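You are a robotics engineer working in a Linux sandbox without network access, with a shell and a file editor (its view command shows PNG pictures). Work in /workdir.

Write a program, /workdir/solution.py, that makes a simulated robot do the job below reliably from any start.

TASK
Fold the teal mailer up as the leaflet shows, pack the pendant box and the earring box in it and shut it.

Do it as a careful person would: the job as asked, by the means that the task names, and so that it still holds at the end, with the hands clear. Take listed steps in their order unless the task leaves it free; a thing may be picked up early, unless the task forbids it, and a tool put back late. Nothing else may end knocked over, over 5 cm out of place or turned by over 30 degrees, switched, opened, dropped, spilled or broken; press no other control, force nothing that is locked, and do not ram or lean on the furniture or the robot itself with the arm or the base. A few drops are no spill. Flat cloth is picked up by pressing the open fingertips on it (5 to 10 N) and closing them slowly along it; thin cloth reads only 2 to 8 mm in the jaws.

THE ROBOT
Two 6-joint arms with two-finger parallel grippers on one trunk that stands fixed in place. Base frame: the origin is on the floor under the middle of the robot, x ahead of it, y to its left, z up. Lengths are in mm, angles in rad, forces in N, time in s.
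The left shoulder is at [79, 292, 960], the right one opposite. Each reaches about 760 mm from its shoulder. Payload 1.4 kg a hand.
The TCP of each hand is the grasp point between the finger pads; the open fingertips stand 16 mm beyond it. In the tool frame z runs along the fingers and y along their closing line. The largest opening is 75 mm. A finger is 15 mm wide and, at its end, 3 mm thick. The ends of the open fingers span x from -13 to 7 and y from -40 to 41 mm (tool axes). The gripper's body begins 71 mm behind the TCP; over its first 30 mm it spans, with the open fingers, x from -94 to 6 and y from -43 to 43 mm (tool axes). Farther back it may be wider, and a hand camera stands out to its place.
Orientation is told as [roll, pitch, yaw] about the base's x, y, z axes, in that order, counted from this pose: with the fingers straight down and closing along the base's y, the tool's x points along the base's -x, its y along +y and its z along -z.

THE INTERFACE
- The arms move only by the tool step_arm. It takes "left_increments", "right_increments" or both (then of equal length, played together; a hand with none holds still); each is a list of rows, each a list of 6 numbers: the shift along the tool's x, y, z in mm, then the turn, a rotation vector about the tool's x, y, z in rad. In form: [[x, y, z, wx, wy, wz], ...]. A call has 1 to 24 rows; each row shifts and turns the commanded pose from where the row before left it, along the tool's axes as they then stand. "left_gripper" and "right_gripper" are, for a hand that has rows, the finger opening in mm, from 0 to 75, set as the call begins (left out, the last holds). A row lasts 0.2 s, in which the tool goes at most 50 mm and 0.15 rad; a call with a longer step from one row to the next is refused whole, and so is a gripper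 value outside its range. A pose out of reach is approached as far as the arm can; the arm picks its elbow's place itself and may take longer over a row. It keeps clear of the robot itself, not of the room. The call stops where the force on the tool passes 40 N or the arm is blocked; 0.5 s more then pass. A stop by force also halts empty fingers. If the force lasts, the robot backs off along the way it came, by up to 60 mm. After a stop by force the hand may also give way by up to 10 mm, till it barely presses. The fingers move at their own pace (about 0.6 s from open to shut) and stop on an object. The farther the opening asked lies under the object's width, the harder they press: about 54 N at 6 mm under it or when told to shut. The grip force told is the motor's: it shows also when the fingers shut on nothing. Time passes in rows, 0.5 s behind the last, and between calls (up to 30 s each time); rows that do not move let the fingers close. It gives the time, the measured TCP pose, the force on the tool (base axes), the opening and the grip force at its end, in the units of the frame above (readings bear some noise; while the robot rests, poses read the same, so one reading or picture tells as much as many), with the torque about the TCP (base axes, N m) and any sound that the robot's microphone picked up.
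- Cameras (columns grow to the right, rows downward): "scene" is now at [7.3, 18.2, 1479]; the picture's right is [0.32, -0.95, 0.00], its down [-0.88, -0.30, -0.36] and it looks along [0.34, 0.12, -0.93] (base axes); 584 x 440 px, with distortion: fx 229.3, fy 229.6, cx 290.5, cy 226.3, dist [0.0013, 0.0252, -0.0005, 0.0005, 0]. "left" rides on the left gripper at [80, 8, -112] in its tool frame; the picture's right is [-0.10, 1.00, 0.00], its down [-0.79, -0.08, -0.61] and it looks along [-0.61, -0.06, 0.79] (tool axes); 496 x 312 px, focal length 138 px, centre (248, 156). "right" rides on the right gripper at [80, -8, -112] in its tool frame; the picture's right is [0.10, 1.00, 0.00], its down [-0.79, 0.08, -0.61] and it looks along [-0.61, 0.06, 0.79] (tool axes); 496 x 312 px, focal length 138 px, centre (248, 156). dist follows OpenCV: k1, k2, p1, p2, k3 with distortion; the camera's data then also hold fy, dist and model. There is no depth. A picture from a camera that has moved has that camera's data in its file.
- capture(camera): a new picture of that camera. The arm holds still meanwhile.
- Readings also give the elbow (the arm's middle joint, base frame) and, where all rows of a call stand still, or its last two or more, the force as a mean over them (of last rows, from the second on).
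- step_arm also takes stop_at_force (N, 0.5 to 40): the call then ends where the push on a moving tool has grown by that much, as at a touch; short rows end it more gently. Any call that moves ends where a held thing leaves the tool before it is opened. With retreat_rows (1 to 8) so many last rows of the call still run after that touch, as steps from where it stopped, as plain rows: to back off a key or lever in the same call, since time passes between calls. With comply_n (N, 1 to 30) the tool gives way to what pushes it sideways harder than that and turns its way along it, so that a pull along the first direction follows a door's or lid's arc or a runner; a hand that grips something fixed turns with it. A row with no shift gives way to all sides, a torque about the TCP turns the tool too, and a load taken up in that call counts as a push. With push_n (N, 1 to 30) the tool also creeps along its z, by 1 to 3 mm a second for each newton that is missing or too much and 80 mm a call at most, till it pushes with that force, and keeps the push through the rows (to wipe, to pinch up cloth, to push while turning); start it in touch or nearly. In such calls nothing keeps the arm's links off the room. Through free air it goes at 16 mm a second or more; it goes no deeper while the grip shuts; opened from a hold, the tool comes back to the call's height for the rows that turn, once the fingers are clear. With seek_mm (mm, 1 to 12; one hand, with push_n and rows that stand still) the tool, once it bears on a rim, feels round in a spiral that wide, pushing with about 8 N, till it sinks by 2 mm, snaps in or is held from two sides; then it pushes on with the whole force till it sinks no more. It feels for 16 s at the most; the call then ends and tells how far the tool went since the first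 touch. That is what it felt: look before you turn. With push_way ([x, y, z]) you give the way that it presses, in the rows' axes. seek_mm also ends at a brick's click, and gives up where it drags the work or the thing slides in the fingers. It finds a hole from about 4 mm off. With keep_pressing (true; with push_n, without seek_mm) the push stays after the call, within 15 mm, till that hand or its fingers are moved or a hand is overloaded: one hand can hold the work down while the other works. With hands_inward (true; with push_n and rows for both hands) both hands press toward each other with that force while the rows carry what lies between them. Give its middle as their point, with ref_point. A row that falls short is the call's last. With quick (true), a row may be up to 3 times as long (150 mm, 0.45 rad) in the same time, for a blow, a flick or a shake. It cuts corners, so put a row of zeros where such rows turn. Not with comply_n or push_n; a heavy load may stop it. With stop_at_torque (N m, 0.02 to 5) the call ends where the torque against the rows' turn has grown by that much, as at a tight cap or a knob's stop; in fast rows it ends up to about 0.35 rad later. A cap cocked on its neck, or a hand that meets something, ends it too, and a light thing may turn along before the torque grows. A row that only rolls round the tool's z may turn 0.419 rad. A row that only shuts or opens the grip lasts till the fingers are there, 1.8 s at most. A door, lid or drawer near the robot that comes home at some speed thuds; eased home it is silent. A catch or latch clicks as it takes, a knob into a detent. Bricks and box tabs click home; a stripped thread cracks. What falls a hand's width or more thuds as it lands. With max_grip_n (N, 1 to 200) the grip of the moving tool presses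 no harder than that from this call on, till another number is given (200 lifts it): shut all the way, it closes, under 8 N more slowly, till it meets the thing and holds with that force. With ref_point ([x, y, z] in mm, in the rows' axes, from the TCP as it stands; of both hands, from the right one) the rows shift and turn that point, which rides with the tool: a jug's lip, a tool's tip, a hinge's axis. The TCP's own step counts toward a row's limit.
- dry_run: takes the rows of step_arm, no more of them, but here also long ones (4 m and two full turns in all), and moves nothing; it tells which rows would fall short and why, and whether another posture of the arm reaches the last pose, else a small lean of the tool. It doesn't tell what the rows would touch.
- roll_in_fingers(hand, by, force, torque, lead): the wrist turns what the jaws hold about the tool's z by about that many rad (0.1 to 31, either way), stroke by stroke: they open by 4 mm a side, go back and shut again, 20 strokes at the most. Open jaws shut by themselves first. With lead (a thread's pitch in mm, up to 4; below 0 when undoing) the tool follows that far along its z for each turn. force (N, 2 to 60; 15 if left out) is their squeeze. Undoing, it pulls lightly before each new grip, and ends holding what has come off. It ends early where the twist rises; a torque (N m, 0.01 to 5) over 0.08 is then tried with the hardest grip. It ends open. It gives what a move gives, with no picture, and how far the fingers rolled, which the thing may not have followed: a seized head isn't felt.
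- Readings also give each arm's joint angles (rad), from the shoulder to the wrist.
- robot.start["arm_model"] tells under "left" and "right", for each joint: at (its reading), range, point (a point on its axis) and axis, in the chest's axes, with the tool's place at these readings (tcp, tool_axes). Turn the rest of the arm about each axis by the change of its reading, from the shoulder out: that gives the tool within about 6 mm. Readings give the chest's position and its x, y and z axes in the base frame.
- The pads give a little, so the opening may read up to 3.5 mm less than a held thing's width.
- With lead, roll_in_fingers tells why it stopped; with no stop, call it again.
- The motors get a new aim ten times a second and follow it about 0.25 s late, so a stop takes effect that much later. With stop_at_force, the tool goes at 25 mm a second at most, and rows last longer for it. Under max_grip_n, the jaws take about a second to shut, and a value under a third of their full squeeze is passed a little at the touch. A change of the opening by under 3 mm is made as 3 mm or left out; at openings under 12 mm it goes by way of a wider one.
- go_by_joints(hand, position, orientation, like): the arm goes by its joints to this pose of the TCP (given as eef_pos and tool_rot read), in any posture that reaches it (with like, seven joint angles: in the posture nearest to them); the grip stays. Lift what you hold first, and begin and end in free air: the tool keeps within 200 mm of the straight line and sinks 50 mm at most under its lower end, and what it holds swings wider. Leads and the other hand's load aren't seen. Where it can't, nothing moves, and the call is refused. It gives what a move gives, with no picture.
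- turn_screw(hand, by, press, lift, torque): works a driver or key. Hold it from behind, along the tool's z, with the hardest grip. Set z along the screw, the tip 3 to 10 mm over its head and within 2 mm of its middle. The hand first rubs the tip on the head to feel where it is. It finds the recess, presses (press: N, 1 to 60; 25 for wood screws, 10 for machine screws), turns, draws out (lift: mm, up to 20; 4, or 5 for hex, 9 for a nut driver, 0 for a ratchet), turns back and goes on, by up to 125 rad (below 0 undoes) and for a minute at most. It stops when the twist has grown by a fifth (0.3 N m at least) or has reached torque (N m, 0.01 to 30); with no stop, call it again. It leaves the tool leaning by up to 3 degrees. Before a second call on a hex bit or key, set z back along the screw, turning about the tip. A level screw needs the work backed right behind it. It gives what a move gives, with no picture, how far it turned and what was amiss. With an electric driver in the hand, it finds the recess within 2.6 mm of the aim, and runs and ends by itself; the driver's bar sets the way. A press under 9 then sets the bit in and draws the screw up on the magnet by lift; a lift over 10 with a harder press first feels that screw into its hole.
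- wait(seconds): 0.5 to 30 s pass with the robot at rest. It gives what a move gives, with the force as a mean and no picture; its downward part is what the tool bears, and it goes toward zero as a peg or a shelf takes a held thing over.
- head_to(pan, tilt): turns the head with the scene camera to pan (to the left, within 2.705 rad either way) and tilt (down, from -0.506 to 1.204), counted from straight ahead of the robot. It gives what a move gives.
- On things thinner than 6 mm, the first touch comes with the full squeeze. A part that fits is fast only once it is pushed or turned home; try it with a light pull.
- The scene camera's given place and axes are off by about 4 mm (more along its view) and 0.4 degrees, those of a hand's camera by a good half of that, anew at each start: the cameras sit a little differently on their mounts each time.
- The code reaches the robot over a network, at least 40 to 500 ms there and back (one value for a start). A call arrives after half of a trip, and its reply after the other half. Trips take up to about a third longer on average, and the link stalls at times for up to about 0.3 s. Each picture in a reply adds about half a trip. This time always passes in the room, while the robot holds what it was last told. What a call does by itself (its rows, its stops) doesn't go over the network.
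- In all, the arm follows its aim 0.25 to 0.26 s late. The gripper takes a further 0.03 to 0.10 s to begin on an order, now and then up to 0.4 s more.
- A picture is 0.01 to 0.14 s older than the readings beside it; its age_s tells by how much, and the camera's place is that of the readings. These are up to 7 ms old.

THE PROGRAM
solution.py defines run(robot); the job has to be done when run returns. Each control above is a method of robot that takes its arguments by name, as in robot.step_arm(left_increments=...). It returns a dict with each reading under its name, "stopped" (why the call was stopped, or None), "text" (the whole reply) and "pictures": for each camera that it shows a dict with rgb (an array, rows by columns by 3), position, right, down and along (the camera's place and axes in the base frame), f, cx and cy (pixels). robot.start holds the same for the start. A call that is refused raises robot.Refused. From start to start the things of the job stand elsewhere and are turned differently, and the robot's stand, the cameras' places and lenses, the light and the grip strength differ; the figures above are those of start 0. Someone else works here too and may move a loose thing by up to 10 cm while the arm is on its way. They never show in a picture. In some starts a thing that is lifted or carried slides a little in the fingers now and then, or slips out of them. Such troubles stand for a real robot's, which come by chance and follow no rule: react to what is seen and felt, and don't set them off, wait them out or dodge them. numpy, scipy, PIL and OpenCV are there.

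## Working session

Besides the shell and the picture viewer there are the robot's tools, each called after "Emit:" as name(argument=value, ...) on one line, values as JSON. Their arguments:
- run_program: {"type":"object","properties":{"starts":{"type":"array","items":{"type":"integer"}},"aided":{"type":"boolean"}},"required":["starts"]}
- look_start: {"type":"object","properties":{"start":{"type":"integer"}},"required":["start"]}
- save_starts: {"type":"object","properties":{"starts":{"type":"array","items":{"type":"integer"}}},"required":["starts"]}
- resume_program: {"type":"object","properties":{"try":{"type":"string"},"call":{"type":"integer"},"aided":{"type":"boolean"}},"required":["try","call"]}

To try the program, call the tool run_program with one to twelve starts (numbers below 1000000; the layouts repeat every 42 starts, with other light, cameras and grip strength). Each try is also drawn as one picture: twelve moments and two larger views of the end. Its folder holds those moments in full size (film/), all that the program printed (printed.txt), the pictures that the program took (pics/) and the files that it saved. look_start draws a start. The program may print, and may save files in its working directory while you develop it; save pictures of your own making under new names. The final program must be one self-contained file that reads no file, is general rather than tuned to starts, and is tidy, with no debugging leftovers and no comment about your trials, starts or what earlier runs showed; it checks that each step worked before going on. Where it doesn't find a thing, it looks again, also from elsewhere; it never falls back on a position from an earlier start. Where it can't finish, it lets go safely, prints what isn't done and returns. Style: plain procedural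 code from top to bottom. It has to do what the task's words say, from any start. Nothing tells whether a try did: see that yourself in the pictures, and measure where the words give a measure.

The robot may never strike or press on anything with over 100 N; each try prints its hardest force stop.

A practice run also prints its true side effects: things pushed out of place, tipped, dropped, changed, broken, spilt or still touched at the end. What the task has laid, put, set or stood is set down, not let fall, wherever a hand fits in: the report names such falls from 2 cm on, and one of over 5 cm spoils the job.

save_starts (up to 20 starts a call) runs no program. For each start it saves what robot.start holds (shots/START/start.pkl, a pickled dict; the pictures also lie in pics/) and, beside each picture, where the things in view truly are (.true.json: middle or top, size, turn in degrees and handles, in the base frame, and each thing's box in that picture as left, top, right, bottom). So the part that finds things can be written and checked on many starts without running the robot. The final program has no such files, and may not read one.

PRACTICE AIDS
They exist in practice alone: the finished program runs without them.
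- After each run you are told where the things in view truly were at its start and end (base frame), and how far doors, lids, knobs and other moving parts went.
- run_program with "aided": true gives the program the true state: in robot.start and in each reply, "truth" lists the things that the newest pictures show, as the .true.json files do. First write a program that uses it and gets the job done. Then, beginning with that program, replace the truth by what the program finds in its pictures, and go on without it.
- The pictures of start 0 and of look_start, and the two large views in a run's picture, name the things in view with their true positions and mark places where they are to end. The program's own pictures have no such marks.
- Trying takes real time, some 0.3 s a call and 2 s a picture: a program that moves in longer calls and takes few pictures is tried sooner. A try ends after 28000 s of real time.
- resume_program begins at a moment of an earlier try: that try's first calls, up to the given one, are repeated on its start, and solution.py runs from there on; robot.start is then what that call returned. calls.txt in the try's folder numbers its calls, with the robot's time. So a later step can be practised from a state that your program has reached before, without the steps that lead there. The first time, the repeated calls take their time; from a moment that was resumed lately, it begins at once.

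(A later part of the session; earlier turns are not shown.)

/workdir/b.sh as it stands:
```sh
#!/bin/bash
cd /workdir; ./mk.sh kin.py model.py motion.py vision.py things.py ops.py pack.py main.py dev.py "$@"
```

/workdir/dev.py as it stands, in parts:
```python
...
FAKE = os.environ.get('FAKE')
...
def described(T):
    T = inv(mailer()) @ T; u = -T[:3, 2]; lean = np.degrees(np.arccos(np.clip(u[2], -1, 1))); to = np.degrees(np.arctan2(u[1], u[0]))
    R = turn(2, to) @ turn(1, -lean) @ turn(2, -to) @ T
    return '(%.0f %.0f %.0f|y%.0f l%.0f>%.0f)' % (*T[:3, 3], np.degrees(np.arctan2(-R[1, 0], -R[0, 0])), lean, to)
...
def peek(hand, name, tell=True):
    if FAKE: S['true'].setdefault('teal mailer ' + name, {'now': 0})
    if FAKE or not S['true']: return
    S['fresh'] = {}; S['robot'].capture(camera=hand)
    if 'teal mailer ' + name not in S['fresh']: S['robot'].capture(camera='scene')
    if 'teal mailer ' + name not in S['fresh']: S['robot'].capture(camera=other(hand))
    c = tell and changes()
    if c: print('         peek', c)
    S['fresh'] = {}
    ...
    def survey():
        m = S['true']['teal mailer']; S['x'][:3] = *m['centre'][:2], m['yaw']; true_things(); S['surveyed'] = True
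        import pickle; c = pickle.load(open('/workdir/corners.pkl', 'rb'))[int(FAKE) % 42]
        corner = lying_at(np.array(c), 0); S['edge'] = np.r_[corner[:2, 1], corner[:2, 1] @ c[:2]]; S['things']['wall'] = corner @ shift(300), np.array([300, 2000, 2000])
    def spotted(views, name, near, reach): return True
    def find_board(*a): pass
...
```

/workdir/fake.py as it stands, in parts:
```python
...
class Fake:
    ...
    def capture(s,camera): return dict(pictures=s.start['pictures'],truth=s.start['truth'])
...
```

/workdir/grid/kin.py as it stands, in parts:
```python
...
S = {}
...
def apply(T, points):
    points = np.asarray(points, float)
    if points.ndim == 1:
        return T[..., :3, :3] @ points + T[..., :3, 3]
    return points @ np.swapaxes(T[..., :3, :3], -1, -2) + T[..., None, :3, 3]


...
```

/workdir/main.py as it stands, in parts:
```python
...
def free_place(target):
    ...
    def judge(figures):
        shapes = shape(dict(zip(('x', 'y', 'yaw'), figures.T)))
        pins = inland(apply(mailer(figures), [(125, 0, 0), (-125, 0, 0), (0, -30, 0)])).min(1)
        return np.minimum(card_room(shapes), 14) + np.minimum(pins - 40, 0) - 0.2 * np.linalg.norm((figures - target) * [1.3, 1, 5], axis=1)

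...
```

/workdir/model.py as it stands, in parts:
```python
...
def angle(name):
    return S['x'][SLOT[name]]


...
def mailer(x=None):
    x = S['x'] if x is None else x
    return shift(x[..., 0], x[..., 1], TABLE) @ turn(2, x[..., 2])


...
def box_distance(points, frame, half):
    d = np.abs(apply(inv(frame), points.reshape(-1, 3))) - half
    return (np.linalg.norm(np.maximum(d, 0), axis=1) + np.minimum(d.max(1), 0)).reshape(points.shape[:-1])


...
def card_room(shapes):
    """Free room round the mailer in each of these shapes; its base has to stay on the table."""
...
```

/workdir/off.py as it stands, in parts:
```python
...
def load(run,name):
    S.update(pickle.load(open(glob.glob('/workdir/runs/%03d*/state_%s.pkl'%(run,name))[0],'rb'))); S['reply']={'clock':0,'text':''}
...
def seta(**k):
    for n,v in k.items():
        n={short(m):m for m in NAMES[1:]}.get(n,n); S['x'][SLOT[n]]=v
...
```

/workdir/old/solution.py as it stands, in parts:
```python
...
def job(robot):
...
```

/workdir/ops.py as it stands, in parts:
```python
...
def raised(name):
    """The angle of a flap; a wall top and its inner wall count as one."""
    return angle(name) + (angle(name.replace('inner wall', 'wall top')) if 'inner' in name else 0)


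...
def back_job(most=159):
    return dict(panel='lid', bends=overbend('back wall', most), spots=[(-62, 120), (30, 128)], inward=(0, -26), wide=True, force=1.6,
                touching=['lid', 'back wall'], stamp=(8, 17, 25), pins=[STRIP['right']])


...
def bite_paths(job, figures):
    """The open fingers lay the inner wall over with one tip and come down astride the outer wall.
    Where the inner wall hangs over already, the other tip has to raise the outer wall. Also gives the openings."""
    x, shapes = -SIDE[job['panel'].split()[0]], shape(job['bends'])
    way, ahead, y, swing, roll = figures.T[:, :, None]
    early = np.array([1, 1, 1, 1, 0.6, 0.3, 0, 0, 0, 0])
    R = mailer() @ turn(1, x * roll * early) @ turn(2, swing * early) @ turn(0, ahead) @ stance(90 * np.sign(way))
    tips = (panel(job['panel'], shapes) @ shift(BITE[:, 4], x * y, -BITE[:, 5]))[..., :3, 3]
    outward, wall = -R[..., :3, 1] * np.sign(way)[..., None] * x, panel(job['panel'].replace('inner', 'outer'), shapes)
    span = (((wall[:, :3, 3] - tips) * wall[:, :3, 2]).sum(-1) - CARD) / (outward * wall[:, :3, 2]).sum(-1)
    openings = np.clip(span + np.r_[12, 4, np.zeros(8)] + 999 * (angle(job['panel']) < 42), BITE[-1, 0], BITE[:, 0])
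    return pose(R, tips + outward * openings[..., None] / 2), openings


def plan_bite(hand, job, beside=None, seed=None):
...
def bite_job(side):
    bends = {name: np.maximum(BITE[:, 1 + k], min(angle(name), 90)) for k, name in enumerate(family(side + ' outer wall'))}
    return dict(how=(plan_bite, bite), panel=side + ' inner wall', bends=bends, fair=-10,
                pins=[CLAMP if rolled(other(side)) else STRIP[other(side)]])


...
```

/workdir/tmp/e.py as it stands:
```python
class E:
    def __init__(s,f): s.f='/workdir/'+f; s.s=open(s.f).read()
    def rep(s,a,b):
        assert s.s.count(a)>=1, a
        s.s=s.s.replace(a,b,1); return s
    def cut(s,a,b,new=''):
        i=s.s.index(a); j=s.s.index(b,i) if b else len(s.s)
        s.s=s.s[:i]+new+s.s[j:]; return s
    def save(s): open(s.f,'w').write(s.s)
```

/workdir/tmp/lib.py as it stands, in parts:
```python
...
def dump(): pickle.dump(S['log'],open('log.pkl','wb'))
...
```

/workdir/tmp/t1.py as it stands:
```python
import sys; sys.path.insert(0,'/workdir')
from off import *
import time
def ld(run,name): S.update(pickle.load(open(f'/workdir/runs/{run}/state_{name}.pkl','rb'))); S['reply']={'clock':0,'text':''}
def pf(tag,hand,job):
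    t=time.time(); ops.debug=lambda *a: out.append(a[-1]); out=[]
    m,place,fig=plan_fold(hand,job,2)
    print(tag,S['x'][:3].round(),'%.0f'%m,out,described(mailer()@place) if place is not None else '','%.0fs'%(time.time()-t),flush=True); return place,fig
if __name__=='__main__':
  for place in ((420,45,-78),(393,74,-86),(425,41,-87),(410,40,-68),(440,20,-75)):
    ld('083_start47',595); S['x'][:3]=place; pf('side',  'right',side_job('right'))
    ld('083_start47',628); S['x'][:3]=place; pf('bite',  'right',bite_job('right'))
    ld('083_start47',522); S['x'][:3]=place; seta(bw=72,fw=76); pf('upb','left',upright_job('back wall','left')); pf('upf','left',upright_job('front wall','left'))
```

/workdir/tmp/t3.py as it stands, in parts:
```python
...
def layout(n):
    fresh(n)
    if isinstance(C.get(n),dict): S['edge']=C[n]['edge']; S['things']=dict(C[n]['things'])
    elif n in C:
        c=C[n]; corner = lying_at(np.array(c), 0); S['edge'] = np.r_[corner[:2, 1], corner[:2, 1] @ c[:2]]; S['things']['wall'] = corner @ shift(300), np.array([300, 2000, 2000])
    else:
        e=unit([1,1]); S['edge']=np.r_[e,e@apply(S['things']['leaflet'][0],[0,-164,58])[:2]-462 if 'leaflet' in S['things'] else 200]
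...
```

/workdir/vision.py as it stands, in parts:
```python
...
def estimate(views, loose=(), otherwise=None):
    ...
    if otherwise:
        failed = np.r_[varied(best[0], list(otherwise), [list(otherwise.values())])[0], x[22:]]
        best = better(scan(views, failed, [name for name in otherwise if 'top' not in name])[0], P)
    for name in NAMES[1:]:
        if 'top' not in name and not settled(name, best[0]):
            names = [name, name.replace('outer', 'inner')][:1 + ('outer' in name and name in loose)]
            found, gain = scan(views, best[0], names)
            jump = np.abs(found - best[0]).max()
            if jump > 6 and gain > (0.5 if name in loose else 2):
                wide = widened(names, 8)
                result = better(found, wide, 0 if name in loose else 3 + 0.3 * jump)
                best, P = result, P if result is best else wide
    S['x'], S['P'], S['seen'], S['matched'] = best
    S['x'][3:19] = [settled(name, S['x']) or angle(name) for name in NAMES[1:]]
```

```bash
cd /workdir; export OMP_NUM_THREADS=1 OPENBLAS_NUM_THREADS=1; cd tmp; python3 - <<'E'
from e import E
a=E('main.py')
a.rep("""        return np.minimum(card_room(shapes), 14) + np.minimum(pins - 40, 0) - 0.2 *""","""        ends = apply(mailer(figures), [(-265, 0, 8), (265, 0, 8)])
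        scoops = np.min([box_distance(ends, *thing) for thing in S['things'].values()], (0, 2)) + 99 * (angle('back wall') < 60)
        free = np.minimum(card_room(shapes), 14) + np.minimum(pins - 40, 0) + 0.5 * np.minimum(scoops - 30, 0)
        return free - 0.2 *""").save()
E('ops.py').rep("touching=['lid', 'back wall'], stamp","touching=['lid', 'back wall'], fair=-4, stamp").save()
E
cd ..; python3 -c "
import pickle
r=pickle.load(open('tmp/snap/c1.pkl','rb')); print(len(r), sorted({x[0] for x in r}))
for x in r:
    j=abs(x[4]-x[5]); good=abs(x[5]-x[9])<abs(x[4]-x[9])
    if not x[3] and x[7]>3 and x[6]>2 and j>6 and (x[7]>3+.3*j)!=good: print(x[0][-7:], '%.0f'%x[1], x[2], 'bef %.0f aft %.0f sg %.1f mg %.1f nv %d true %.0f'%tuple(x[4:]), 'GOOD' if good else 'BAD')
"; cat > tmp/t2.py <<'E'
from t1 import *
ld('083_start17',594); seta(low=51,lwt=53,liw=72); job=bite_job('left'); m,f,path=plan_bite('left',job); print(m,f,bite_paths(job,f[None])[1]); print([described(T) for T in path])
ld('083_start17',495); job=bite_job('left'); m,f,path=plan_bite('left',job); print(m,f,bite_paths(job,f[None])[1])
E
cd tmp; python3 t2.py; cd ..; ./b.sh; cat fs.sh
```

```text
244 ['083_start14', '083_start17', '083_start23', '083_start32', '083_start43', '083_start47', '083_start53', '083_start69', '083_start71', '083_start8', '083_start81']
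start14 498 front wall bef 91 aft 81 sg 20.3 mg 52.9 nv 3 true 91 BAD
start14 508 left back ear bef 1 aft -24 sg 6.9 mg 10.1 nv 2 true -25 GOOD
start14 521 left lid wing bef 38 aft 1 sg 4.4 mg 11.5 nv 3 true 13 GOOD
start14 521 right lid wing bef 0 aft -11 sg 4.8 mg 19.2 nv 3 true 0 BAD
start14 860 tuck flap bef -2 aft -33 sg 5.3 mg 13.5 nv 3 true 0 BAD
start14 1084 right inner wall bef 14 aft 4 sg 2.0 mg 12.0 nv 3 true 12 BAD
start14 1426 left outer wall bef 90 aft 50 sg 13.1 mg 14.8 nv 3 true 51 GOOD
start14 1493 left inner wall bef 58 aft 44 sg 4.3 mg 8.6 nv 3 true 72 BAD
start81 189 right outer wall bef 97 aft 134 sg 2.0 mg 28.6 nv 2 true 0 BAD
start81 830 right lid wing bef 81 aft 12 sg 7.6 mg 20.3 nv 2 true 0 GOOD
start81 1113 left inner wall bef 60 aft 39 sg 8.6 mg 18.4 nv 3 true 70 BAD
start81 1273 left inner wall bef 41 aft 62 sg 6.7 mg 20.2 nv 2 true 44 BAD
start71 536 back wall bef 82 aft 55 sg 15.9 mg 68.0 nv 3 true 72 BAD
start53 366 tuck flap bef -3 aft 5 sg 3.0 mg 41.8 nv 3 true 0 BAD
start53 1113 right inner wall bef 15 aft 6 sg 2.7 mg 16.2 nv 3 true 14 BAD
start53 1150 tuck flap bef 2 aft 49 sg 8.4 mg 18.9 nv 2 true 0 BAD
start53 1391 tuck flap bef 95 aft 49 sg 2.5 mg 6.3 nv 2 true 0 GOOD
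start53 1476 front wall bef 89 aft 97 sg 6.2 mg 7.4 nv 3 true 89 BAD
start32 661 right outer wall bef -2 aft 20 sg 2.7 mg 61.3 nv 3 true 0 BAD
start47 1421 left lid wing bef 91 aft 110 sg 2.1 mg 11.5 nv 2 true 90 BAD
start43 515 back wall bef 79 aft 58 sg 29.0 mg 134.7 nv 3 true 80 BAD
start43 997 left inner wall bef 58 aft 37 sg 9.1 mg 18.3 nv 3 true 71 BAD
start43 1342 left lid wing bef -2 aft 39 sg 3.5 mg 59.4 nv 3 true 7 BAD
start69 944 left inner wall bef 60 aft 44 sg 5.7 mg 13.7 nv 3 true 71 BAD
start69 1376 tuck flap bef 1 aft -8 sg 4.1 mg 37.3 nv 3 true 0 BAD
start69 1508 left inner wall bef 63 aft 46 sg 2.1 mg 21.9 nv 3 true 74 BAD
start17 993 left inner wall bef 60 aft 35 sg 7.5 mg 28.8 nv 3 true 67 BAD
start17 1057 left outer wall bef 90 aft 58 sg 14.5 mg 11.4 nv 3 true 59 GOOD
start23 562 lid bef -1 aft 55 sg 3.7 mg 20.4 nv 2 true 2 BAD
start23 576 right lid wing bef -1 aft -15 sg 6.0 mg 21.9 nv 3 true 0 BAD
start23 717 tuck flap bef 86 aft 20 sg 2.1 mg 10.0 nv 2 true 0 GOOD
-12.495868714077774 [ 0.4 13.5 -1.3 -0.3 37.5] [[60.  46.7 46.3 53.1 46.8 39.5 22.8 21.2 25.  10.5]]
['(-116 -1 58|y94 l40>-159)', '(-110 -1 51|y94 l40>-159)', '(-84 -1 45|y94 l40>-159)', '(-74 -1 33|y94 l40>-159)', '(-73 -1 38|y93 l26>-148)', '(-75 -1 29|y91 l18>-129)', '(-83 -1 15|y90 l13>-90)', '(-84 -1 13|y90 l13>-90)', '(-82 -1 14|y90 l13>-90)', '(-90 -1 13|y90 l13>-90)']
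-3.4893490974118646 [ 0.7 10.4 -1.9  0.6 37.7] [[60.  60.  60.  60.  56.  53.  48.  37.  26.  10.5]]
#!/bin/bash
grep -v '^ *[0-9.]* *\(pin\|push\|got\|squee\|seat\|shutting\|lever\|==\|fork\|bite\|clamp\|down\)' tmp/f$1.txt | cut -c8-150 | sed -e 's/^plan //' -e 's/ work//' | awk '{printf "%s | ", $0} END {print ""}'
```

```bash
cd /workdir; export OMP_NUM_THREADS=1 OPENBLAS_NUM_THREADS=1; cd tmp; python3 - <<'E'
from e import E
E('ops.py').rep("999 * (angle(job['panel']) < 42)","999 * (raised(job['panel']) < 70)").rep("bends=bends, fair=-10,","bends=bends, fair=-15,").save()
E('vision.py').rep("gain > (0.5 if name in loose else 2)","gain > (0.5 if name in loose else 2 + 0.1 * jump)").rep("3 + 0.3 * jump","3 + 0.25 * jump").save()
E('dev.py').rep("""    if 'teal mailer ' + name not in S['fresh']: S['robot'].capture(camera='scene')
""","""    if 'teal mailer ' + name not in S['fresh']: S['robot'].capture(camera='scene')
""").save()
E
cd ..; ./b.sh; cat fake.py | head -60; (timeout 500 python3 fake.py 32 > tmp/f32.txt 2>&1 &); timeout 500 python3 fake.py 0 > tmp/f0.txt 2>&1; ./fs.sh 0; echo; ./fs.sh 32
```

```text
"ideal dummy robot: runs solution.py offline"
import sys,runpy,os,json,time
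import util
from kin import *
class Fake:
    class Refused(Exception): pass
    def __init__(s,n):
        s.start=util.start(n);s.start['truth']=list(util.truth(n).values())
        s.T={h:reading(s.start,h) for h in HANDS};s.n=0;s.t=0;s.w={h:75 for h in HANDS}
    def reply(s):
        r=dict(stopped=None,text='heard: click',clock=s.t)
        for h in HANDS:
            T=s.T[h]
            G=s.G['S']
            if np.any(G['goal'][h][1]) if 'goal' in G else False: T=forward(h,s.G['joints_for'](h,G['goal'][h][0]))
            elif 'aim' in G: T=forward(h,G['aim'][h])
            r[h+'_eef_pos']=T[:3,3]*1;r[h+'_tool_rot']=Rotation.from_matrix((T@DOWN)[:3,:3]).as_euler('xyz');r[h+'_force']=[0,0,0];r[h+'_width']=max(2.6,s.w[h],G['opening'][h] if G.get('load',{}).get(h) is not None else 0);r[h+'_grasp_force']=0;r[h+'_ft_torque']=[0,0,0]
        return r
    def step_arm(s,**k):
        s.n+=1;s.t+=.7
        for i in range(max(len(k.get(h+'_increments',[])) for h in HANDS)):
            s.t+=.2
            for h in HANDS:
                if h+'_increments' in k:
                    r=k[h+'_increments'][i];s.T[h]=s.T[h]@twist(r);s.w[h]=49 if k.get('max_grip_n')==30 else k.get(h+'_gripper',s.w[h])
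                    assert np.linalg.norm(r[:3])<50 and np.linalg.norm(r[3:])<.15,r
        return s.reply()
    def go_by_joints(s,**k): return s.reply()
    def wait(s,**k): return s.reply()
    def capture(s,camera): return dict(pictures=s.start['pictures'],truth=s.start['truth'])
f=Fake(int(sys.argv[1]));os.chdir('/workdir/tmp');os.environ['FAKE']=sys.argv[1]
f.G={};exec(compile(open('/workdir/solution.py').read(),'solution.py','exec'),f.G);t=time.time();f.G['run'](f);print('calls',f.n,'cpu',round(time.time()-t))
slide [375.1  62.6 -73.2] [348.3  82.6 -63.6] 0.0 14.4 14.2 | lever right inner wall 13.0 | lever left inner wall 13.1 | lever left lid wing 10.0 | lever front wall 12.9 | right front wall -5 pin 8 | right front wall -6 pin 1 | right front wall -5 pin 8 | right front wall -7 pin 5 | right front wall -2 pin 5 | right front wall 8 pin 11 | slide [396.5  59.7 -55.4] [372.1  71.9 -66. ] -10.3 14.7 14.7 | right front wall 11 pin 9 |    stamp 8 (43 -5 22|y16 l29>-79) [0, 0, 0] |    stamp 17 (43 -5 22|y16 l29>-79) [0, 0, 0] |    stamp 23 (43 -5 22|y16 l29>-79) [0, 0, 0] | left lid 11 pin 4 | left lid 12 pin 4 |    stamp 8 (-21 7 23|y15 l35>149) [0, 0, 0] |    stamp 17 (-21 7 23|y15 l35>149) [0, 0, 0] |    stamp 25 (-21 7 23|y15 l35>149) [0, 0, 0] | left left lid wing 8, same pin | slide [402.   59.2 -81.6] [370.1  75.4 -65.2] -10.9 13.6 13.2 | left left back ear 12 pin 3 | left left front ear 7, same pin | right right back ear 9 pin 10 | right right front ear 8, same pin | left left outer wall 9 pin 7 | left left inner wall -5 pin 14 | right right outer wall 9 pin 15 | right right inner wall -109, same pin | right right inner wall -113 pin 12 | right right inner wall -6 pin 13 | grip earring box 9.9 right [  0.8   0.2 -29.9   0.   -0. ] | pick earring box [  0.8   0.2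 -29.9   0.   -0. ] [-0.  0.  0.] [0, 0, 0] 49 0 | put earring box 11.9 (29 2 10|y89 l29>-90) | grip pendant box 8.1 right [  1.2  -3.3 -43.2   0.1   0. ] | pick pendant box [  1.2  -3.3 -43.2   0.1   0. ] [0. 0. 0.] [0, 0, 0] 49 0 | put pendant box 8.0 (-37 0 20|y91 l34>-80) | left tuck flap 2 pin 14 | left tuck flap 1 pin 14 | left tuck flap 2 pin 14 | left tuck flap 1 pin 14 | left tuck flap 6 pin 13 | left tuck flap -31 pin 12 | left tuck flap -2 pin 14 | left tuck flap 7 pin 14 | left tuck flap 7 pin 14 | left left lid wing 9, same pin | right right lid wing -20 pin 8 | right right lid wing 9 pin 9 | right tuck flap 11 pin 6 | prop left (0 58 52|y88 l72>170) | shut right [ 0.8 33.4 14.4 -0.3 30.8 -3.3] | ler is folded, packed and shut. | END real 292 cpu 290 | 27 cpu 293 | 

ck (most recent call last): | "solution.py", line 2466, in run | : run0(robot) |   ~~~~^^^^^^^ | "solution.py", line 2331, in run | ge('find the mailer and the boxes', lambda: S.get('surveyed'), survey, 3) | ~~^^^^^^^^^^^^^^^^^^^^^^^^^^^^^^^^^^^^^^^^^^^^^^^^^^^^^^^^^^^^^^^^^^^^^^^ | "solution.py", line 2445, in stage | : stage0(what, done, marked, tries, enough) |   ~~~~~~^^^^^^^^^^^^^^^^^^^^^^^^^^^^^^^^^^^ | "solution.py", line 2268, in stage | p() | ~^^ | "solution.py", line 2438, in marked | p() | ~^^ | "solution.py", line 2415, in survey | ort pickle; c = pickle.load(open('/workdir/corners.pkl', 'rb'))[int(FAKE) % 42] |                 ~~~~~~~~~~~~~~~~~~~~~~~~~~~~~~~~~~~~~~~~~~~~~~~^^^^^^^^^^^^^^^^ | r: 32 | END real 0 cpu 0 |  cpu 0 | 
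```

```bash
cd /workdir; export OMP_NUM_THREADS=1 OPENBLAS_NUM_THREADS=1; python3 - <<'E'
import sys; sys.path.insert(0,'tmp')
from t3 import *
R={}
for n in range(42):
    layout(n); R[n]=(S['edge'],{k:v for k,v in S['things'].items() if k=='wall'})
pickle.dump(R,open('/workdir/rooms.pkl','wb'))
E
cd tmp; python3 - <<'E'
from e import E
E('dev.py').cut("        import pickle; c = pickle.load(open('/workdir/corners","    def spotted","        import pickle; S['edge'], wall = pickle.load(open('/workdir/rooms.pkl', 'rb'))[int(FAKE) % 42]; S['things'].update(wall)\n").save()
E
cd ..; ./b.sh; cp solution.py tmp/sol_fake.py; sed -i "s#open('/workdir/solution.py')#open(os.environ.get('SOL','/workdir/solution.py'))#" fake.py; for f in ops main vision motion model; do cp $f.py old/${f}_084.py; done
(for n in 30 32 8 40 41 5 24; do SOL=/workdir/tmp/sol_fake.py timeout 900 python3 fake.py $n > tmp/f$n.txt 2>&1; done) > /dev/null 2>&1 &
(for n in 25 37 2 16 18 33 34; do SOL=/workdir/tmp/sol_fake.py timeout 900 python3 fake.py $n > tmp/f$n.txt 2>&1; done) > /dev/null 2>&1 &
sleep 20; head -3 tmp/f30.txt
```

```text
(no output)
```

Emit:
run_program(starts=[85,86,92,95,98,101,107,109,111,116,121,123], aided=true)

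```text
start 85: the program ran to its end; ended at 1654 s after 1132 calls; force stops 0; side effects: none; picture: runs/084_start85/film.png
truly, at the start (base frame, mm): teal mailer middle [372.0, 21.0, 741.0], turned -30.0 degrees; pendant box middle [717.0, -149.0, 762.0], turned 91.0 degrees; teal mailer inside top [374.0, 24.0, 743.0], turned -30.0 degrees; earring box middle [627.0, -146.0, 761.0], turned 91.0 degrees; teal mailer left outer wall middle [263.0, 83.0, 741.0], turned to -0.0 degrees (shut 90.0, open 0.0); teal mailer left wall top middle [233.0, 100.0, 741.0], turned to -0.0 degrees (shut 90.0, open 0.0); teal mailer left inner wall middle [203.0, 117.0, 741.0], turned to -0.0 degrees (shut 90.0, open 0.0); teal mailer left back ear middle [314.0, 147.0, 741.0], turned to 0.0 degrees (shut 90.0, open 0.0); teal mailer left front ear middle [233.0, 6.0, 741.0], turned to -0.0 degrees (shut 90.0, open 0.0); teal mailer front wall middle [330.0, -51.0, 741.0], turned to -0.0 degrees (shut 90.0, open 0.0); teal mailer left lid wing middle [362.0, 215.0, 741.0], turned to 0.0 degrees (shut 90.0, open 0.0); teal mailer back wall middle [413.0, 93.0, 741.0], turned to -0.0 degrees (shut 90.0, open 0.0); teal mailer right front ear middle [429.0, -106.0, 741.0], turned to -0.0 degrees (shut 90.0, open 0.0); teal mailer lid middle [453.0, 163.0, 741.0], turned to -0.0 degrees (shut 90.0, open 0.0); teal mailer right outer wall middle [480.0, -42.0, 741.0], turned to -0.0 degrees (shut 90.0, open 0.0); teal mailer right wall top middle [510.0, -59.0, 741.0], turned to -0.0 degrees (shut 90.0, open 0.0)
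truly, at the end (base frame, mm): teal mailer middle [434.0, 46.0, 741.0], turned -80.0 degrees; pendant box middle [717.0, -149.0, 762.0], turned 91.0 degrees; earring box middle [627.0, -146.0, 761.0], turned 91.0 degrees; teal mailer left wall top middle [411.0, 177.0, 794.0], turned to 36.7 degrees (shut 90.0, open 0.0); teal mailer left inner wall middle [416.0, 149.0, 808.0], turned to 71.3 degrees (shut 90.0, open 0.0); teal mailer left lid wing middle [487.0, 162.0, 852.0], turned to -0.6 degrees (shut 90.0, open 0.0); teal mailer left outer wall middle [415.0, 158.0, 766.0], turned to 51.6 degrees (shut 90.0, open 0.0); teal mailer left front ear middle [390.0, 131.0, 772.0], turned to 86.0 degrees (shut 90.0, open 0.0); teal mailer right inner wall middle [467.0, -144.0, 750.0], turned to 13.8 degrees (shut 90.0, open 0.0); teal mailer tuck flap middle [520.0, 61.0, 929.0], turned to 0.1 degrees (shut 90.0, open 0.0); teal mailer lid middle [505.0, 59.0, 853.0], turned to -1.3 degrees (shut 90.0, open 0.0); teal mailer front wall middle [383.0, 37.0, 773.0], turned to 89.5 degrees (shut 90.0, open 0.0); teal mailer right front ear middle [421.0, -49.0, 772.0], turned to 86.1 degrees (shut 90.0, open 0.0); mailer leaflet middle [625.0, 415.0, 873.0], turned -34.0 degrees; teal mailer right lid wing middle [523.0, -45.0, 852.0], turned to 0.1 degrees (shut 90.0, open 0.0); teal mailer right outer wall middle [456.0, -77.0, 741.0], turned to -0.0 degrees (shut 90.0, open 0.0)
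truly, parts that move: teal mailer left outer wall turns from 90 (shut) to 0 (open) degrees: -0 at the start, -0.2 to 90.5 on the way, 51.6 at the end; teal mailer left wall top turns from 90 (shut) to 0 (open) degrees: -0 at the start, -0.3 to 64.6 on the way, 36.7 at the end; teal mailer left inner wall turns from 90 (shut) to 0 (open) degrees: -0 at the start, -0.3 to 130.5 on the way, 71.3 at the end; teal mailer left back ear turns from 90 (shut) to 0 (open) degrees: 0 at the start, -18.4 to 155.6 on the way, 84.7 at the end; teal mailer left front ear turns from 90 (shut) to 0 (open) degrees: -0 at the start, -68.1 to 145.8 on the way, 86 at the end; teal mailer front wall turns from 90 (shut) to 0 (open) degrees: -0 at the start, -0 to 158.1 on the way, 89.5 at the end; teal mailer left lid wing turns from 90 (shut) to 0 (open) degrees: 0 at the start, -27.5 to 54.1 on the way, -0.6 at the end; teal mailer back wall turns from 90 (shut) to 0 (open) degrees: -0 at the start, -0.1 to 144.7 on the way, 80.1 at the end

start 86: the program ran to its end; ended at 1869 s after 1055 calls; force stops 1, the hardest at 45 N; side effects: none; picture: runs/084_start86/film.png
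truly, at the start (base frame, mm): teal mailer middle [351.0, 150.0, 741.0], turned -73.0 degrees; pendant box middle [373.0, -235.0, 762.0], turned -94.0 degrees; teal mailer inside top [355.0, 151.0, 743.0], turned -73.0 degrees; earring box middle [462.0, -246.0, 761.0], turned -94.0 degrees; teal mailer back wall middle [431.0, 173.0, 741.0], turned to -0.0 degrees (shut 90.0, open 0.0); teal mailer front wall middle [272.0, 126.0, 741.0], turned to 0.0 degrees (shut 90.0, open 0.0); teal mailer left outer wall middle [315.0, 269.0, 741.0], turned to -0.0 degrees (shut 90.0, open 0.0); teal mailer left back ear middle [397.0, 281.0, 741.0], turned to 0.0 degrees (shut 90.0, open 0.0); teal mailer left front ear middle [241.0, 234.0, 741.0], turned to -0.0 degrees (shut 90.0, open 0.0); teal mailer right outer wall middle [387.0, 30.0, 741.0], turned to -0.0 degrees (shut 90.0, open 0.0); teal mailer left wall top middle [305.0, 303.0, 741.0], turned to -0.0 degrees (shut 90.0, open 0.0); teal mailer right back ear middle [462.0, 65.0, 741.0], turned to 0.0 degrees (shut 90.0, open 0.0); teal mailer right front ear middle [305.0, 18.0, 741.0], turned to -0.0 degrees (shut 90.0, open 0.0); teal mailer lid middle [509.0, 197.0, 741.0], turned to -0.0 degrees (shut 90.0, open 0.0); teal mailer right inner wall middle [407.0, -36.0, 741.0], turned to -0.0 degrees (shut 90.0, open 0.0); teal mailer right wall top middle [397.0, -4.0, 741.0], turned to -0.0 degrees (shut 90.0, open 0.0)
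truly, at the end (base frame, mm): pendant box middle [408.0, 133.0, 753.0], turned -104.0 degrees; teal mailer left lid wing middle [378.0, 175.0, 857.0], turned to 89.9 degrees (shut 90.0, open 0.0); teal mailer tuck flap middle [459.0, 160.0, 923.0], turned to 53.7 degrees (shut 90.0, open 0.0); teal mailer lid middle [463.0, 174.0, 854.0], turned to -6.8 degrees (shut 90.0, open 0.0); teal mailer left wall top middle [360.0, 144.0, 805.0], turned to 81.7 degrees (shut 90.0, open 0.0); teal mailer left outer wall middle [357.0, 145.0, 773.0], turned to 89.6 degrees (shut 90.0, open 0.0); order board middle [417.0, -240.0, 746.0], turned -97.0 degrees; teal mailer back wall middle [461.0, 168.0, 773.0], turned to 90.0 degrees (shut 90.0, open 0.0); teal mailer front wall middle [432.0, 70.0, 773.0], turned to 90.0 degrees (shut 90.0, open 0.0); teal mailer right outer wall middle [536.0, 93.0, 773.0], turned to 89.6 degrees (shut 90.0, open 0.0)
truly, parts that move: teal mailer back wall turns from 90 (shut) to 0 (open) degrees: -0 at the start, -0 to 161.1 on the way, 90 at the end; teal mailer front wall turns from 90 (shut) to 0 (open) degrees: 0 at the start, -0.1 to 160.3 on the way, 90 at the end; teal mailer left outer wall turns from 90 (shut) to 0 (open) degrees: -0 at the start, -0.2 to 90.5 on the way, 89.6 at the end; teal mailer left back ear turns from 90 (shut) to 0 (open) degrees: 0 at the start, -73 to 156.9 on the way, 89.5 at the end; teal mailer left front ear turns from 90 (shut) to 0 (open) degrees: -0 at the start, -75.3 to 153.1 on the way, 89.5 at the end; teal mailer right outer wall turns from 90 (shut) to 0 (open) degrees: -0 at the start, -0.3 to 90.4 on the way, 89.6 at the end; teal mailer left wall top turns from 90 (shut) to 0 (open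) degrees: -0 at the start, -0.2 to 98.8 on the way, 81.7 at the end; teal mailer right back ear turns from 90 (shut) to 0 (open) degrees: 0 at the start, -73 to 155.4 on the way, 89.5 at the end

start 92: the program ran to its end; ended at 1835 s after 882 calls; force stops 0; side effects: none; picture: runs/084_start92/film.png
truly, at the start (base frame, mm): teal mailer middle [271.0, 140.0, 741.0], turned -34.0 degrees; pendant box middle [631.0, -19.0, 762.0], turned 83.0 degrees; teal mailer inside top [273.0, 143.0, 743.0], turned -34.0 degrees; earring box middle [543.0, -5.0, 761.0], turned 83.0 degrees; teal mailer back wall middle [318.0, 209.0, 741.0], turned to -0.0 degrees (shut 90.0, open 0.0); teal mailer lid middle [364.0, 276.0, 741.0], turned to -0.0 degrees (shut 90.0, open 0.0); teal mailer right back ear middle [410.0, 144.0, 741.0], turned to 0.0 degrees (shut 90.0, open 0.0); teal mailer right lid wing middle [450.0, 216.0, 741.0], turned to 0.0 degrees (shut 90.0, open 0.0); teal mailer left back ear middle [224.0, 271.0, 741.0], turned to 0.0 degrees (shut 90.0, open 0.0); teal mailer right outer wall middle [374.0, 69.0, 741.0], turned to -0.0 degrees (shut 90.0, open 0.0); teal mailer left lid wing middle [277.0, 335.0, 741.0], turned to 0.0 degrees (shut 90.0, open 0.0); teal mailer tuck flap middle [408.0, 340.0, 741.0], turned to -0.0 degrees (shut 90.0, open 0.0); teal mailer right wall top middle [403.0, 50.0, 741.0], turned to -0.0 degrees (shut 90.0, open 0.0); teal mailer left outer wall middle [168.0, 210.0, 741.0], turned to -0.0 degrees (shut 90.0, open 0.0); teal mailer front wall middle [224.0, 72.0, 741.0], turned to 0.0 degrees (shut 90.0, open 0.0); teal mailer right inner wall middle [431.0, 30.0, 741.0], turned to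 -0.0 degrees (shut 90.0, open 0.0)
truly, at the end (base frame, mm): teal mailer middle [398.0, 48.0, 741.0], turned -80.0 degrees; pendant box middle [642.0, -24.0, 762.0], turned 83.0 degrees; teal mailer inside top [402.0, 49.0, 743.0], turned -80.0 degrees; earring box middle [554.0, -8.0, 761.0], turned 83.0 degrees; teal mailer left lid wing middle [433.0, 161.0, 854.0], turned to -2.4 degrees (shut 90.0, open 0.0); teal mailer left wall top middle [382.0, 137.0, 805.0], turned to 81.5 degrees (shut 90.0, open 0.0); teal mailer left outer wall middle [381.0, 140.0, 773.0], turned to 89.6 degrees (shut 90.0, open 0.0); teal mailer tuck flap middle [452.0, 58.0, 932.0], turned to 0.4 degrees (shut 90.0, open 0.0); teal mailer right inner wall middle [432.0, -142.0, 749.0], turned to 12.5 degrees (shut 90.0, open 0.0); teal mailer lid middle [451.0, 58.0, 854.0], turned to -0.3 degrees (shut 90.0, open 0.0); mailer leaflet middle [536.0, 519.0, 873.0], turned -45.0 degrees; teal mailer right lid wing middle [458.0, -45.0, 855.0], turned to 28.9 degrees (shut 90.0, open 0.0); teal mailer right wall top middle [426.0, -109.0, 742.0], turned to 0.9 degrees (shut 90.0, open 0.0); teal mailer right front ear middle [385.0, -48.0, 772.0], turned to 83.8 degrees (shut 90.0, open 0.0); teal mailer front wall middle [347.0, 39.0, 773.0], turned to 89.5 degrees (shut 90.0, open 0.0); teal mailer right outer wall middle [420.0, -75.0, 742.0], turned to 0.0 degrees (shut 90.0, open 0.0)
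truly, parts that move: teal mailer back wall turns from 90 (shut) to 0 (open) degrees: -0 at the start, -0.1 to 149.7 on the way, 89 at the end; teal mailer lid turns from 90 (shut) to 0 (open) degrees: -0 at the start, -1.4 to 7.2 on the way, -0.3 at the end; teal mailer right back ear turns from 90 (shut) to 0 (open) degrees: 0 at the start, -31.2 to 153.7 on the way, 85.8 at the end; teal mailer right lid wing turns from 90 (shut) to 0 (open) degrees: 0 at the start, 0 to 29.2 on the way, 28.9 at the end; teal mailer left back ear turns from 90 (shut) to 0 (open) degrees: 0 at the start, -31.2 to 149.9 on the way, 89.4 at the end; teal mailer right outer wall turns from 90 (shut) to 0 (open) degrees: -0 at the start, -0.2 to 2.5 on the way, 0 at the end; teal mailer left lid wing turns from 90 (shut) to 0 (open) degrees: 0 at the start, -27.9 to 48.5 on the way, -2.4 at the end; teal mailer tuck flap turns from 90 (shut) to 0 (open) degrees: -0 at the start, -1.5 to 3 on the way, 0.4 at the end

start 95: the program ran to its end; ended at 1723 s after 942 calls; force stops 1, the hardest at 41 N; side effects: none; picture: runs/084_start95/film.png
truly, at the start (base frame, mm): teal mailer middle [252.0, 101.0, 741.0], turned -23.0 degrees; pendant box middle [604.0, -80.0, 762.0], turned -152.0 degrees; teal mailer inside top [253.0, 104.0, 743.0], turned -23.0 degrees; earring box middle [641.0, -162.0, 761.0], turned -152.0 degrees; teal mailer back wall middle [284.0, 177.0, 741.0], turned to -0.0 degrees (shut 90.0, open 0.0); teal mailer right lid wing middle [413.0, 211.0, 741.0], turned to 0.0 degrees (shut 90.0, open 0.0); teal mailer lid middle [316.0, 252.0, 741.0], turned to -0.0 degrees (shut 90.0, open 0.0); teal mailer right back ear middle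 [387.0, 132.0, 741.0], turned to 0.0 degrees (shut 90.0, open 0.0); teal mailer tuck flap middle [346.0, 324.0, 741.0], turned to -0.0 degrees (shut 90.0, open 0.0); teal mailer right outer wall middle [367.0, 52.0, 741.0], turned to -0.0 degrees (shut 90.0, open 0.0); teal mailer right wall top middle [399.0, 38.0, 741.0], turned to -0.0 degrees (shut 90.0, open 0.0); teal mailer left lid wing middle [219.0, 293.0, 741.0], turned to 0.0 degrees (shut 90.0, open 0.0); teal mailer left back ear middle [180.0, 220.0, 741.0], turned to 0.0 degrees (shut 90.0, open 0.0); teal mailer right inner wall middle [430.0, 25.0, 741.0], turned to -0.0 degrees (shut 90.0, open 0.0); teal mailer front wall middle [219.0, 25.0, 741.0], turned to 0.0 degrees (shut 90.0, open 0.0); teal mailer right front ear middle [323.0, -18.0, 741.0], turned to -0.0 degrees (shut 90.0, open 0.0)
truly, at the end (base frame, mm): teal mailer left wall top middle [427.0, 139.0, 805.0], turned to 77.3 degrees (shut 90.0, open 0.0); teal mailer left outer wall middle [426.0, 142.0, 773.0], turned to 89.7 degrees (shut 90.0, open 0.0); teal mailer left inner wall middle [428.0, 135.0, 775.0], turned to 101.9 degrees (shut 90.0, open 0.0); mailer leaflet middle [555.0, 438.0, 873.0], turned -30.0 degrees; teal mailer lid middle [444.0, 50.0, 802.0], turned to 91.5 degrees (shut 90.0, open 0.0); teal mailer front wall middle [393.0, 41.0, 773.0], turned to 89.3 degrees (shut 90.0, open 0.0); teal mailer tuck flap middle [396.0, 41.0, 772.0], turned to 88.1 degrees (shut 90.0, open 0.0); teal mailer right wall top middle [461.0, -38.0, 805.0], turned to 80.7 degrees (shut 90.0, open 0.0); teal mailer back wall middle [494.0, 60.0, 773.0], turned to 91.1 degrees (shut 90.0, open 0.0); teal mailer right outer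 wall middle [461.0, -41.0, 773.0], turned to 89.6 degrees (shut 90.0, open 0.0); teal mailer right lid wing middle [461.0, -30.0, 779.0], turned to 89.1 degrees (shut 90.0, open 0.0); order board middle [622.0, -121.0, 746.0], turned -155.0 degrees
truly, parts that move: teal mailer back wall turns from 90 (shut) to 0 (open) degrees: -0 at the start, -0.1 to 153.2 on the way, 91.1 at the end; teal mailer right lid wing turns from 90 (shut) to 0 (open) degrees: 0 at the start, 0 to 155.4 on the way, 89.1 at the end; teal mailer lid turns from 90 (shut) to 0 (open) degrees: -0 at the start, -9.6 to 91.5 on the way, 91.5 at the end; teal mailer right back ear turns from 90 (shut) to 0 (open) degrees: 0 at the start, -42.1 to 157.5 on the way, 89.5 at the end; teal mailer tuck flap turns from 90 (shut) to 0 (open) degrees: -0 at the start, -0.2 to 122.8 on the way, 88.1 at the end; teal mailer right outer wall turns from 90 (shut) to 0 (open) degrees: -0 at the start, -0.2 to 90.4 on the way, 89.6 at the end; teal mailer right wall top turns from 90 (shut) to 0 (open) degrees: -0 at the start, -4.3 to 98.2 on the way, 80.7 at the end; teal mailer left lid wing turns from 90 (shut) to 0 (open) degrees: 0 at the start, -28.8 to 169.7 on the way, 94.7 at the end

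start 98: the program ran to its end; ended at 133 s after 77 calls; force stops 0; side effects: none; picture: runs/084_start98/film.png
truly, at the start (base frame, mm): teal mailer middle [362.0, -5.0, 741.0], turned -28.0 degrees; pendant box middle [555.0, -218.0, 762.0], turned -52.0 degrees; teal mailer inside top [364.0, -1.0, 743.0], turned -28.0 degrees; earring box middle [629.0, -167.0, 761.0], turned -52.0 degrees; teal mailer left outer wall middle [251.0, 53.0, 741.0], turned to -0.0 degrees (shut 90.0, open 0.0); teal mailer left wall top middle [221.0, 69.0, 741.0], turned to -0.0 degrees (shut 90.0, open 0.0); teal mailer left back ear middle [300.0, 120.0, 741.0], turned to 0.0 degrees (shut 90.0, open 0.0); teal mailer left inner wall middle [190.0, 85.0, 741.0], turned to -0.0 degrees (shut 90.0, open 0.0); teal mailer left front ear middle [225.0, -25.0, 741.0], turned to -0.0 degrees (shut 90.0, open 0.0); teal mailer back wall middle [401.0, 69.0, 741.0], turned to -0.0 degrees (shut 90.0, open 0.0); teal mailer left lid wing middle [345.0, 190.0, 741.0], turned to 0.0 degrees (shut 90.0, open 0.0); teal mailer front wall middle [324.0, -78.0, 741.0], turned to 0.0 degrees (shut 90.0, open 0.0); teal mailer lid middle [438.0, 141.0, 741.0], turned to -0.0 degrees (shut 90.0, open 0.0); teal mailer right back ear middle [500.0, 16.0, 741.0], turned to 0.0 degrees (shut 90.0, open 0.0); teal mailer right outer wall middle [473.0, -62.0, 741.0], turned to -0.0 degrees (shut 90.0, open 0.0); teal mailer right front ear middle [424.0, -129.0, 741.0], turned to -0.0 degrees (shut 90.0, open 0.0)
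truly, at the end (base frame, mm): teal mailer middle [362.0, -5.0, 741.0], turned -28.0 degrees; pendant box middle [555.0, -218.0, 762.0], turned -52.0 degrees; teal mailer inside top [364.0, -1.0, 743.0], turned -28.0 degrees; earring box middle [629.0, -167.0, 761.0], turned -52.0 degrees; teal mailer left outer wall middle [251.0, 53.0, 741.0], turned to -0.0 degrees (shut 90.0, open 0.0); teal mailer front wall middle [324.0, -78.0, 741.0], turned to 0.0 degrees (shut 90.0, open 0.0); teal mailer left front ear middle [225.0, -25.0, 741.0], turned to -0.0 degrees (shut 90.0, open 0.0); teal mailer back wall middle [401.0, 69.0, 741.0], turned to -0.0 degrees (shut 90.0, open 0.0); teal mailer left back ear middle [300.0, 120.0, 741.0], turned to 0.0 degrees (shut 90.0, open 0.0); teal mailer left wall top middle [221.0, 69.0, 741.0], turned to -0.0 degrees (shut 90.0, open 0.0); teal mailer left inner wall middle [190.0, 85.0, 741.0], turned to -0.0 degrees (shut 90.0, open 0.0); teal mailer right outer wall middle [473.0, -62.0, 741.0], turned to -0.0 degrees (shut 90.0, open 0.0); teal mailer left lid wing middle [345.0, 190.0, 741.0], turned to 0.0 degrees (shut 90.0, open 0.0); teal mailer lid middle [438.0, 141.0, 741.0], turned to -0.0 degrees (shut 90.0, open 0.0); teal mailer right front ear middle [424.0, -129.0, 741.0], turned to -0.0 degrees (shut 90.0, open 0.0); teal mailer right back ear middle [500.0, 16.0, 741.0], turned to 0.0 degrees (shut 90.0, open 0.0)
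truly, parts that move: teal mailer left outer wall turns from 90 (shut) to 0 (open) degrees: -0 at the start, -0 to -0 on the way, -0 at the end; teal mailer left wall top turns from 90 (shut) to 0 (open) degrees: -0 at the start, -0 to -0 on the way, -0 at the end; teal mailer left back ear turns from 90 (shut) to 0 (open) degrees: 0 at the start, 0 to 0 on the way, 0 at the end; teal mailer left inner wall turns from 90 (shut) to 0 (open) degrees: -0 at the start, -0 to -0 on the way, -0 at the end; teal mailer left front ear turns from 90 (shut) to 0 (open) degrees: -0 at the start, -0 to -0 on the way, -0 at the end; teal mailer back wall turns from 90 (shut) to 0 (open) degrees: -0 at the start, -0 to -0 on the way, -0 at the end; teal mailer left lid wing turns from 90 (shut) to 0 (open) degrees: 0 at the start, 0 to 0 on the way, 0 at the end; teal mailer front wall turns from 90 (shut) to 0 (open) degrees: 0 at the start, 0 to 0 on the way, 0 at the end

start 101: the program ran to its end; ended at 1791 s after 940 calls; force stops 0; side effects: none; picture: runs/084_start101/film.png
truly, at the start (base frame, mm): teal mailer middle [416.0, 91.0, 741.0], turned -36.0 degrees; pendant box middle [623.0, -149.0, 762.0], turned -48.0 degrees; teal mailer inside top [419.0, 94.0, 743.0], turned -36.0 degrees; earring box middle [693.0, -93.0, 761.0], turned -48.0 degrees; teal mailer left outer wall middle [316.0, 165.0, 741.0], turned to -0.0 degrees (shut 90.0, open 0.0); teal mailer left back ear middle [374.0, 223.0, 741.0], turned to 0.0 degrees (shut 90.0, open 0.0); teal mailer left wall top middle [288.0, 186.0, 741.0], turned to -0.0 degrees (shut 90.0, open 0.0); teal mailer back wall middle [466.0, 158.0, 741.0], turned to -0.0 degrees (shut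 90.0, open 0.0); teal mailer left inner wall middle [261.0, 206.0, 741.0], turned to -0.0 degrees (shut 90.0, open 0.0); teal mailer left front ear middle [277.0, 92.0, 741.0], turned to -0.0 degrees (shut 90.0, open 0.0); teal mailer left lid wing middle [430.0, 285.0, 741.0], turned to 0.0 degrees (shut 90.0, open 0.0); teal mailer front wall middle [367.0, 24.0, 741.0], turned to 0.0 degrees (shut 90.0, open 0.0); teal mailer lid middle [514.0, 223.0, 741.0], turned to -0.0 degrees (shut 90.0, open 0.0); teal mailer right back ear middle [555.0, 89.0, 741.0], turned to 0.0 degrees (shut 90.0, open 0.0); teal mailer right outer wall middle [517.0, 16.0, 741.0], turned to -0.0 degrees (shut 90.0, open 0.0); teal mailer right front ear middle [458.0, -42.0, 741.0], turned to -0.0 degrees (shut 90.0, open 0.0)
truly, at the end (base frame, mm): teal mailer left wall top middle [415.0, 135.0, 805.0], turned to 80.2 degrees (shut 90.0, open 0.0); teal mailer left outer wall middle [415.0, 138.0, 773.0], turned to 89.6 degrees (shut 90.0, open 0.0); teal mailer left inner wall middle [416.0, 131.0, 775.0], turned to 99.0 degrees (shut 90.0, open 0.0); teal mailer lid middle [435.0, 47.0, 802.0], turned to 91.5 degrees (shut 90.0, open 0.0); teal mailer front wall middle [384.0, 36.0, 773.0], turned to 89.3 degrees (shut 90.0, open 0.0); teal mailer right wall top middle [453.0, -42.0, 805.0], turned to 78.5 degrees (shut 90.0, open 0.0); teal mailer right outer wall middle [454.0, -45.0, 773.0], turned to 89.7 degrees (shut 90.0, open 0.0); teal mailer back wall middle [484.0, 57.0, 773.0], turned to 91.1 degrees (shut 90.0, open 0.0); teal mailer right lid wing middle [453.0, -33.0, 779.0], turned to 90.7 degrees (shut 90.0, open 0.0); mailer leaflet middle [655.0, 403.0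, 873.0], turned -42.0 degrees
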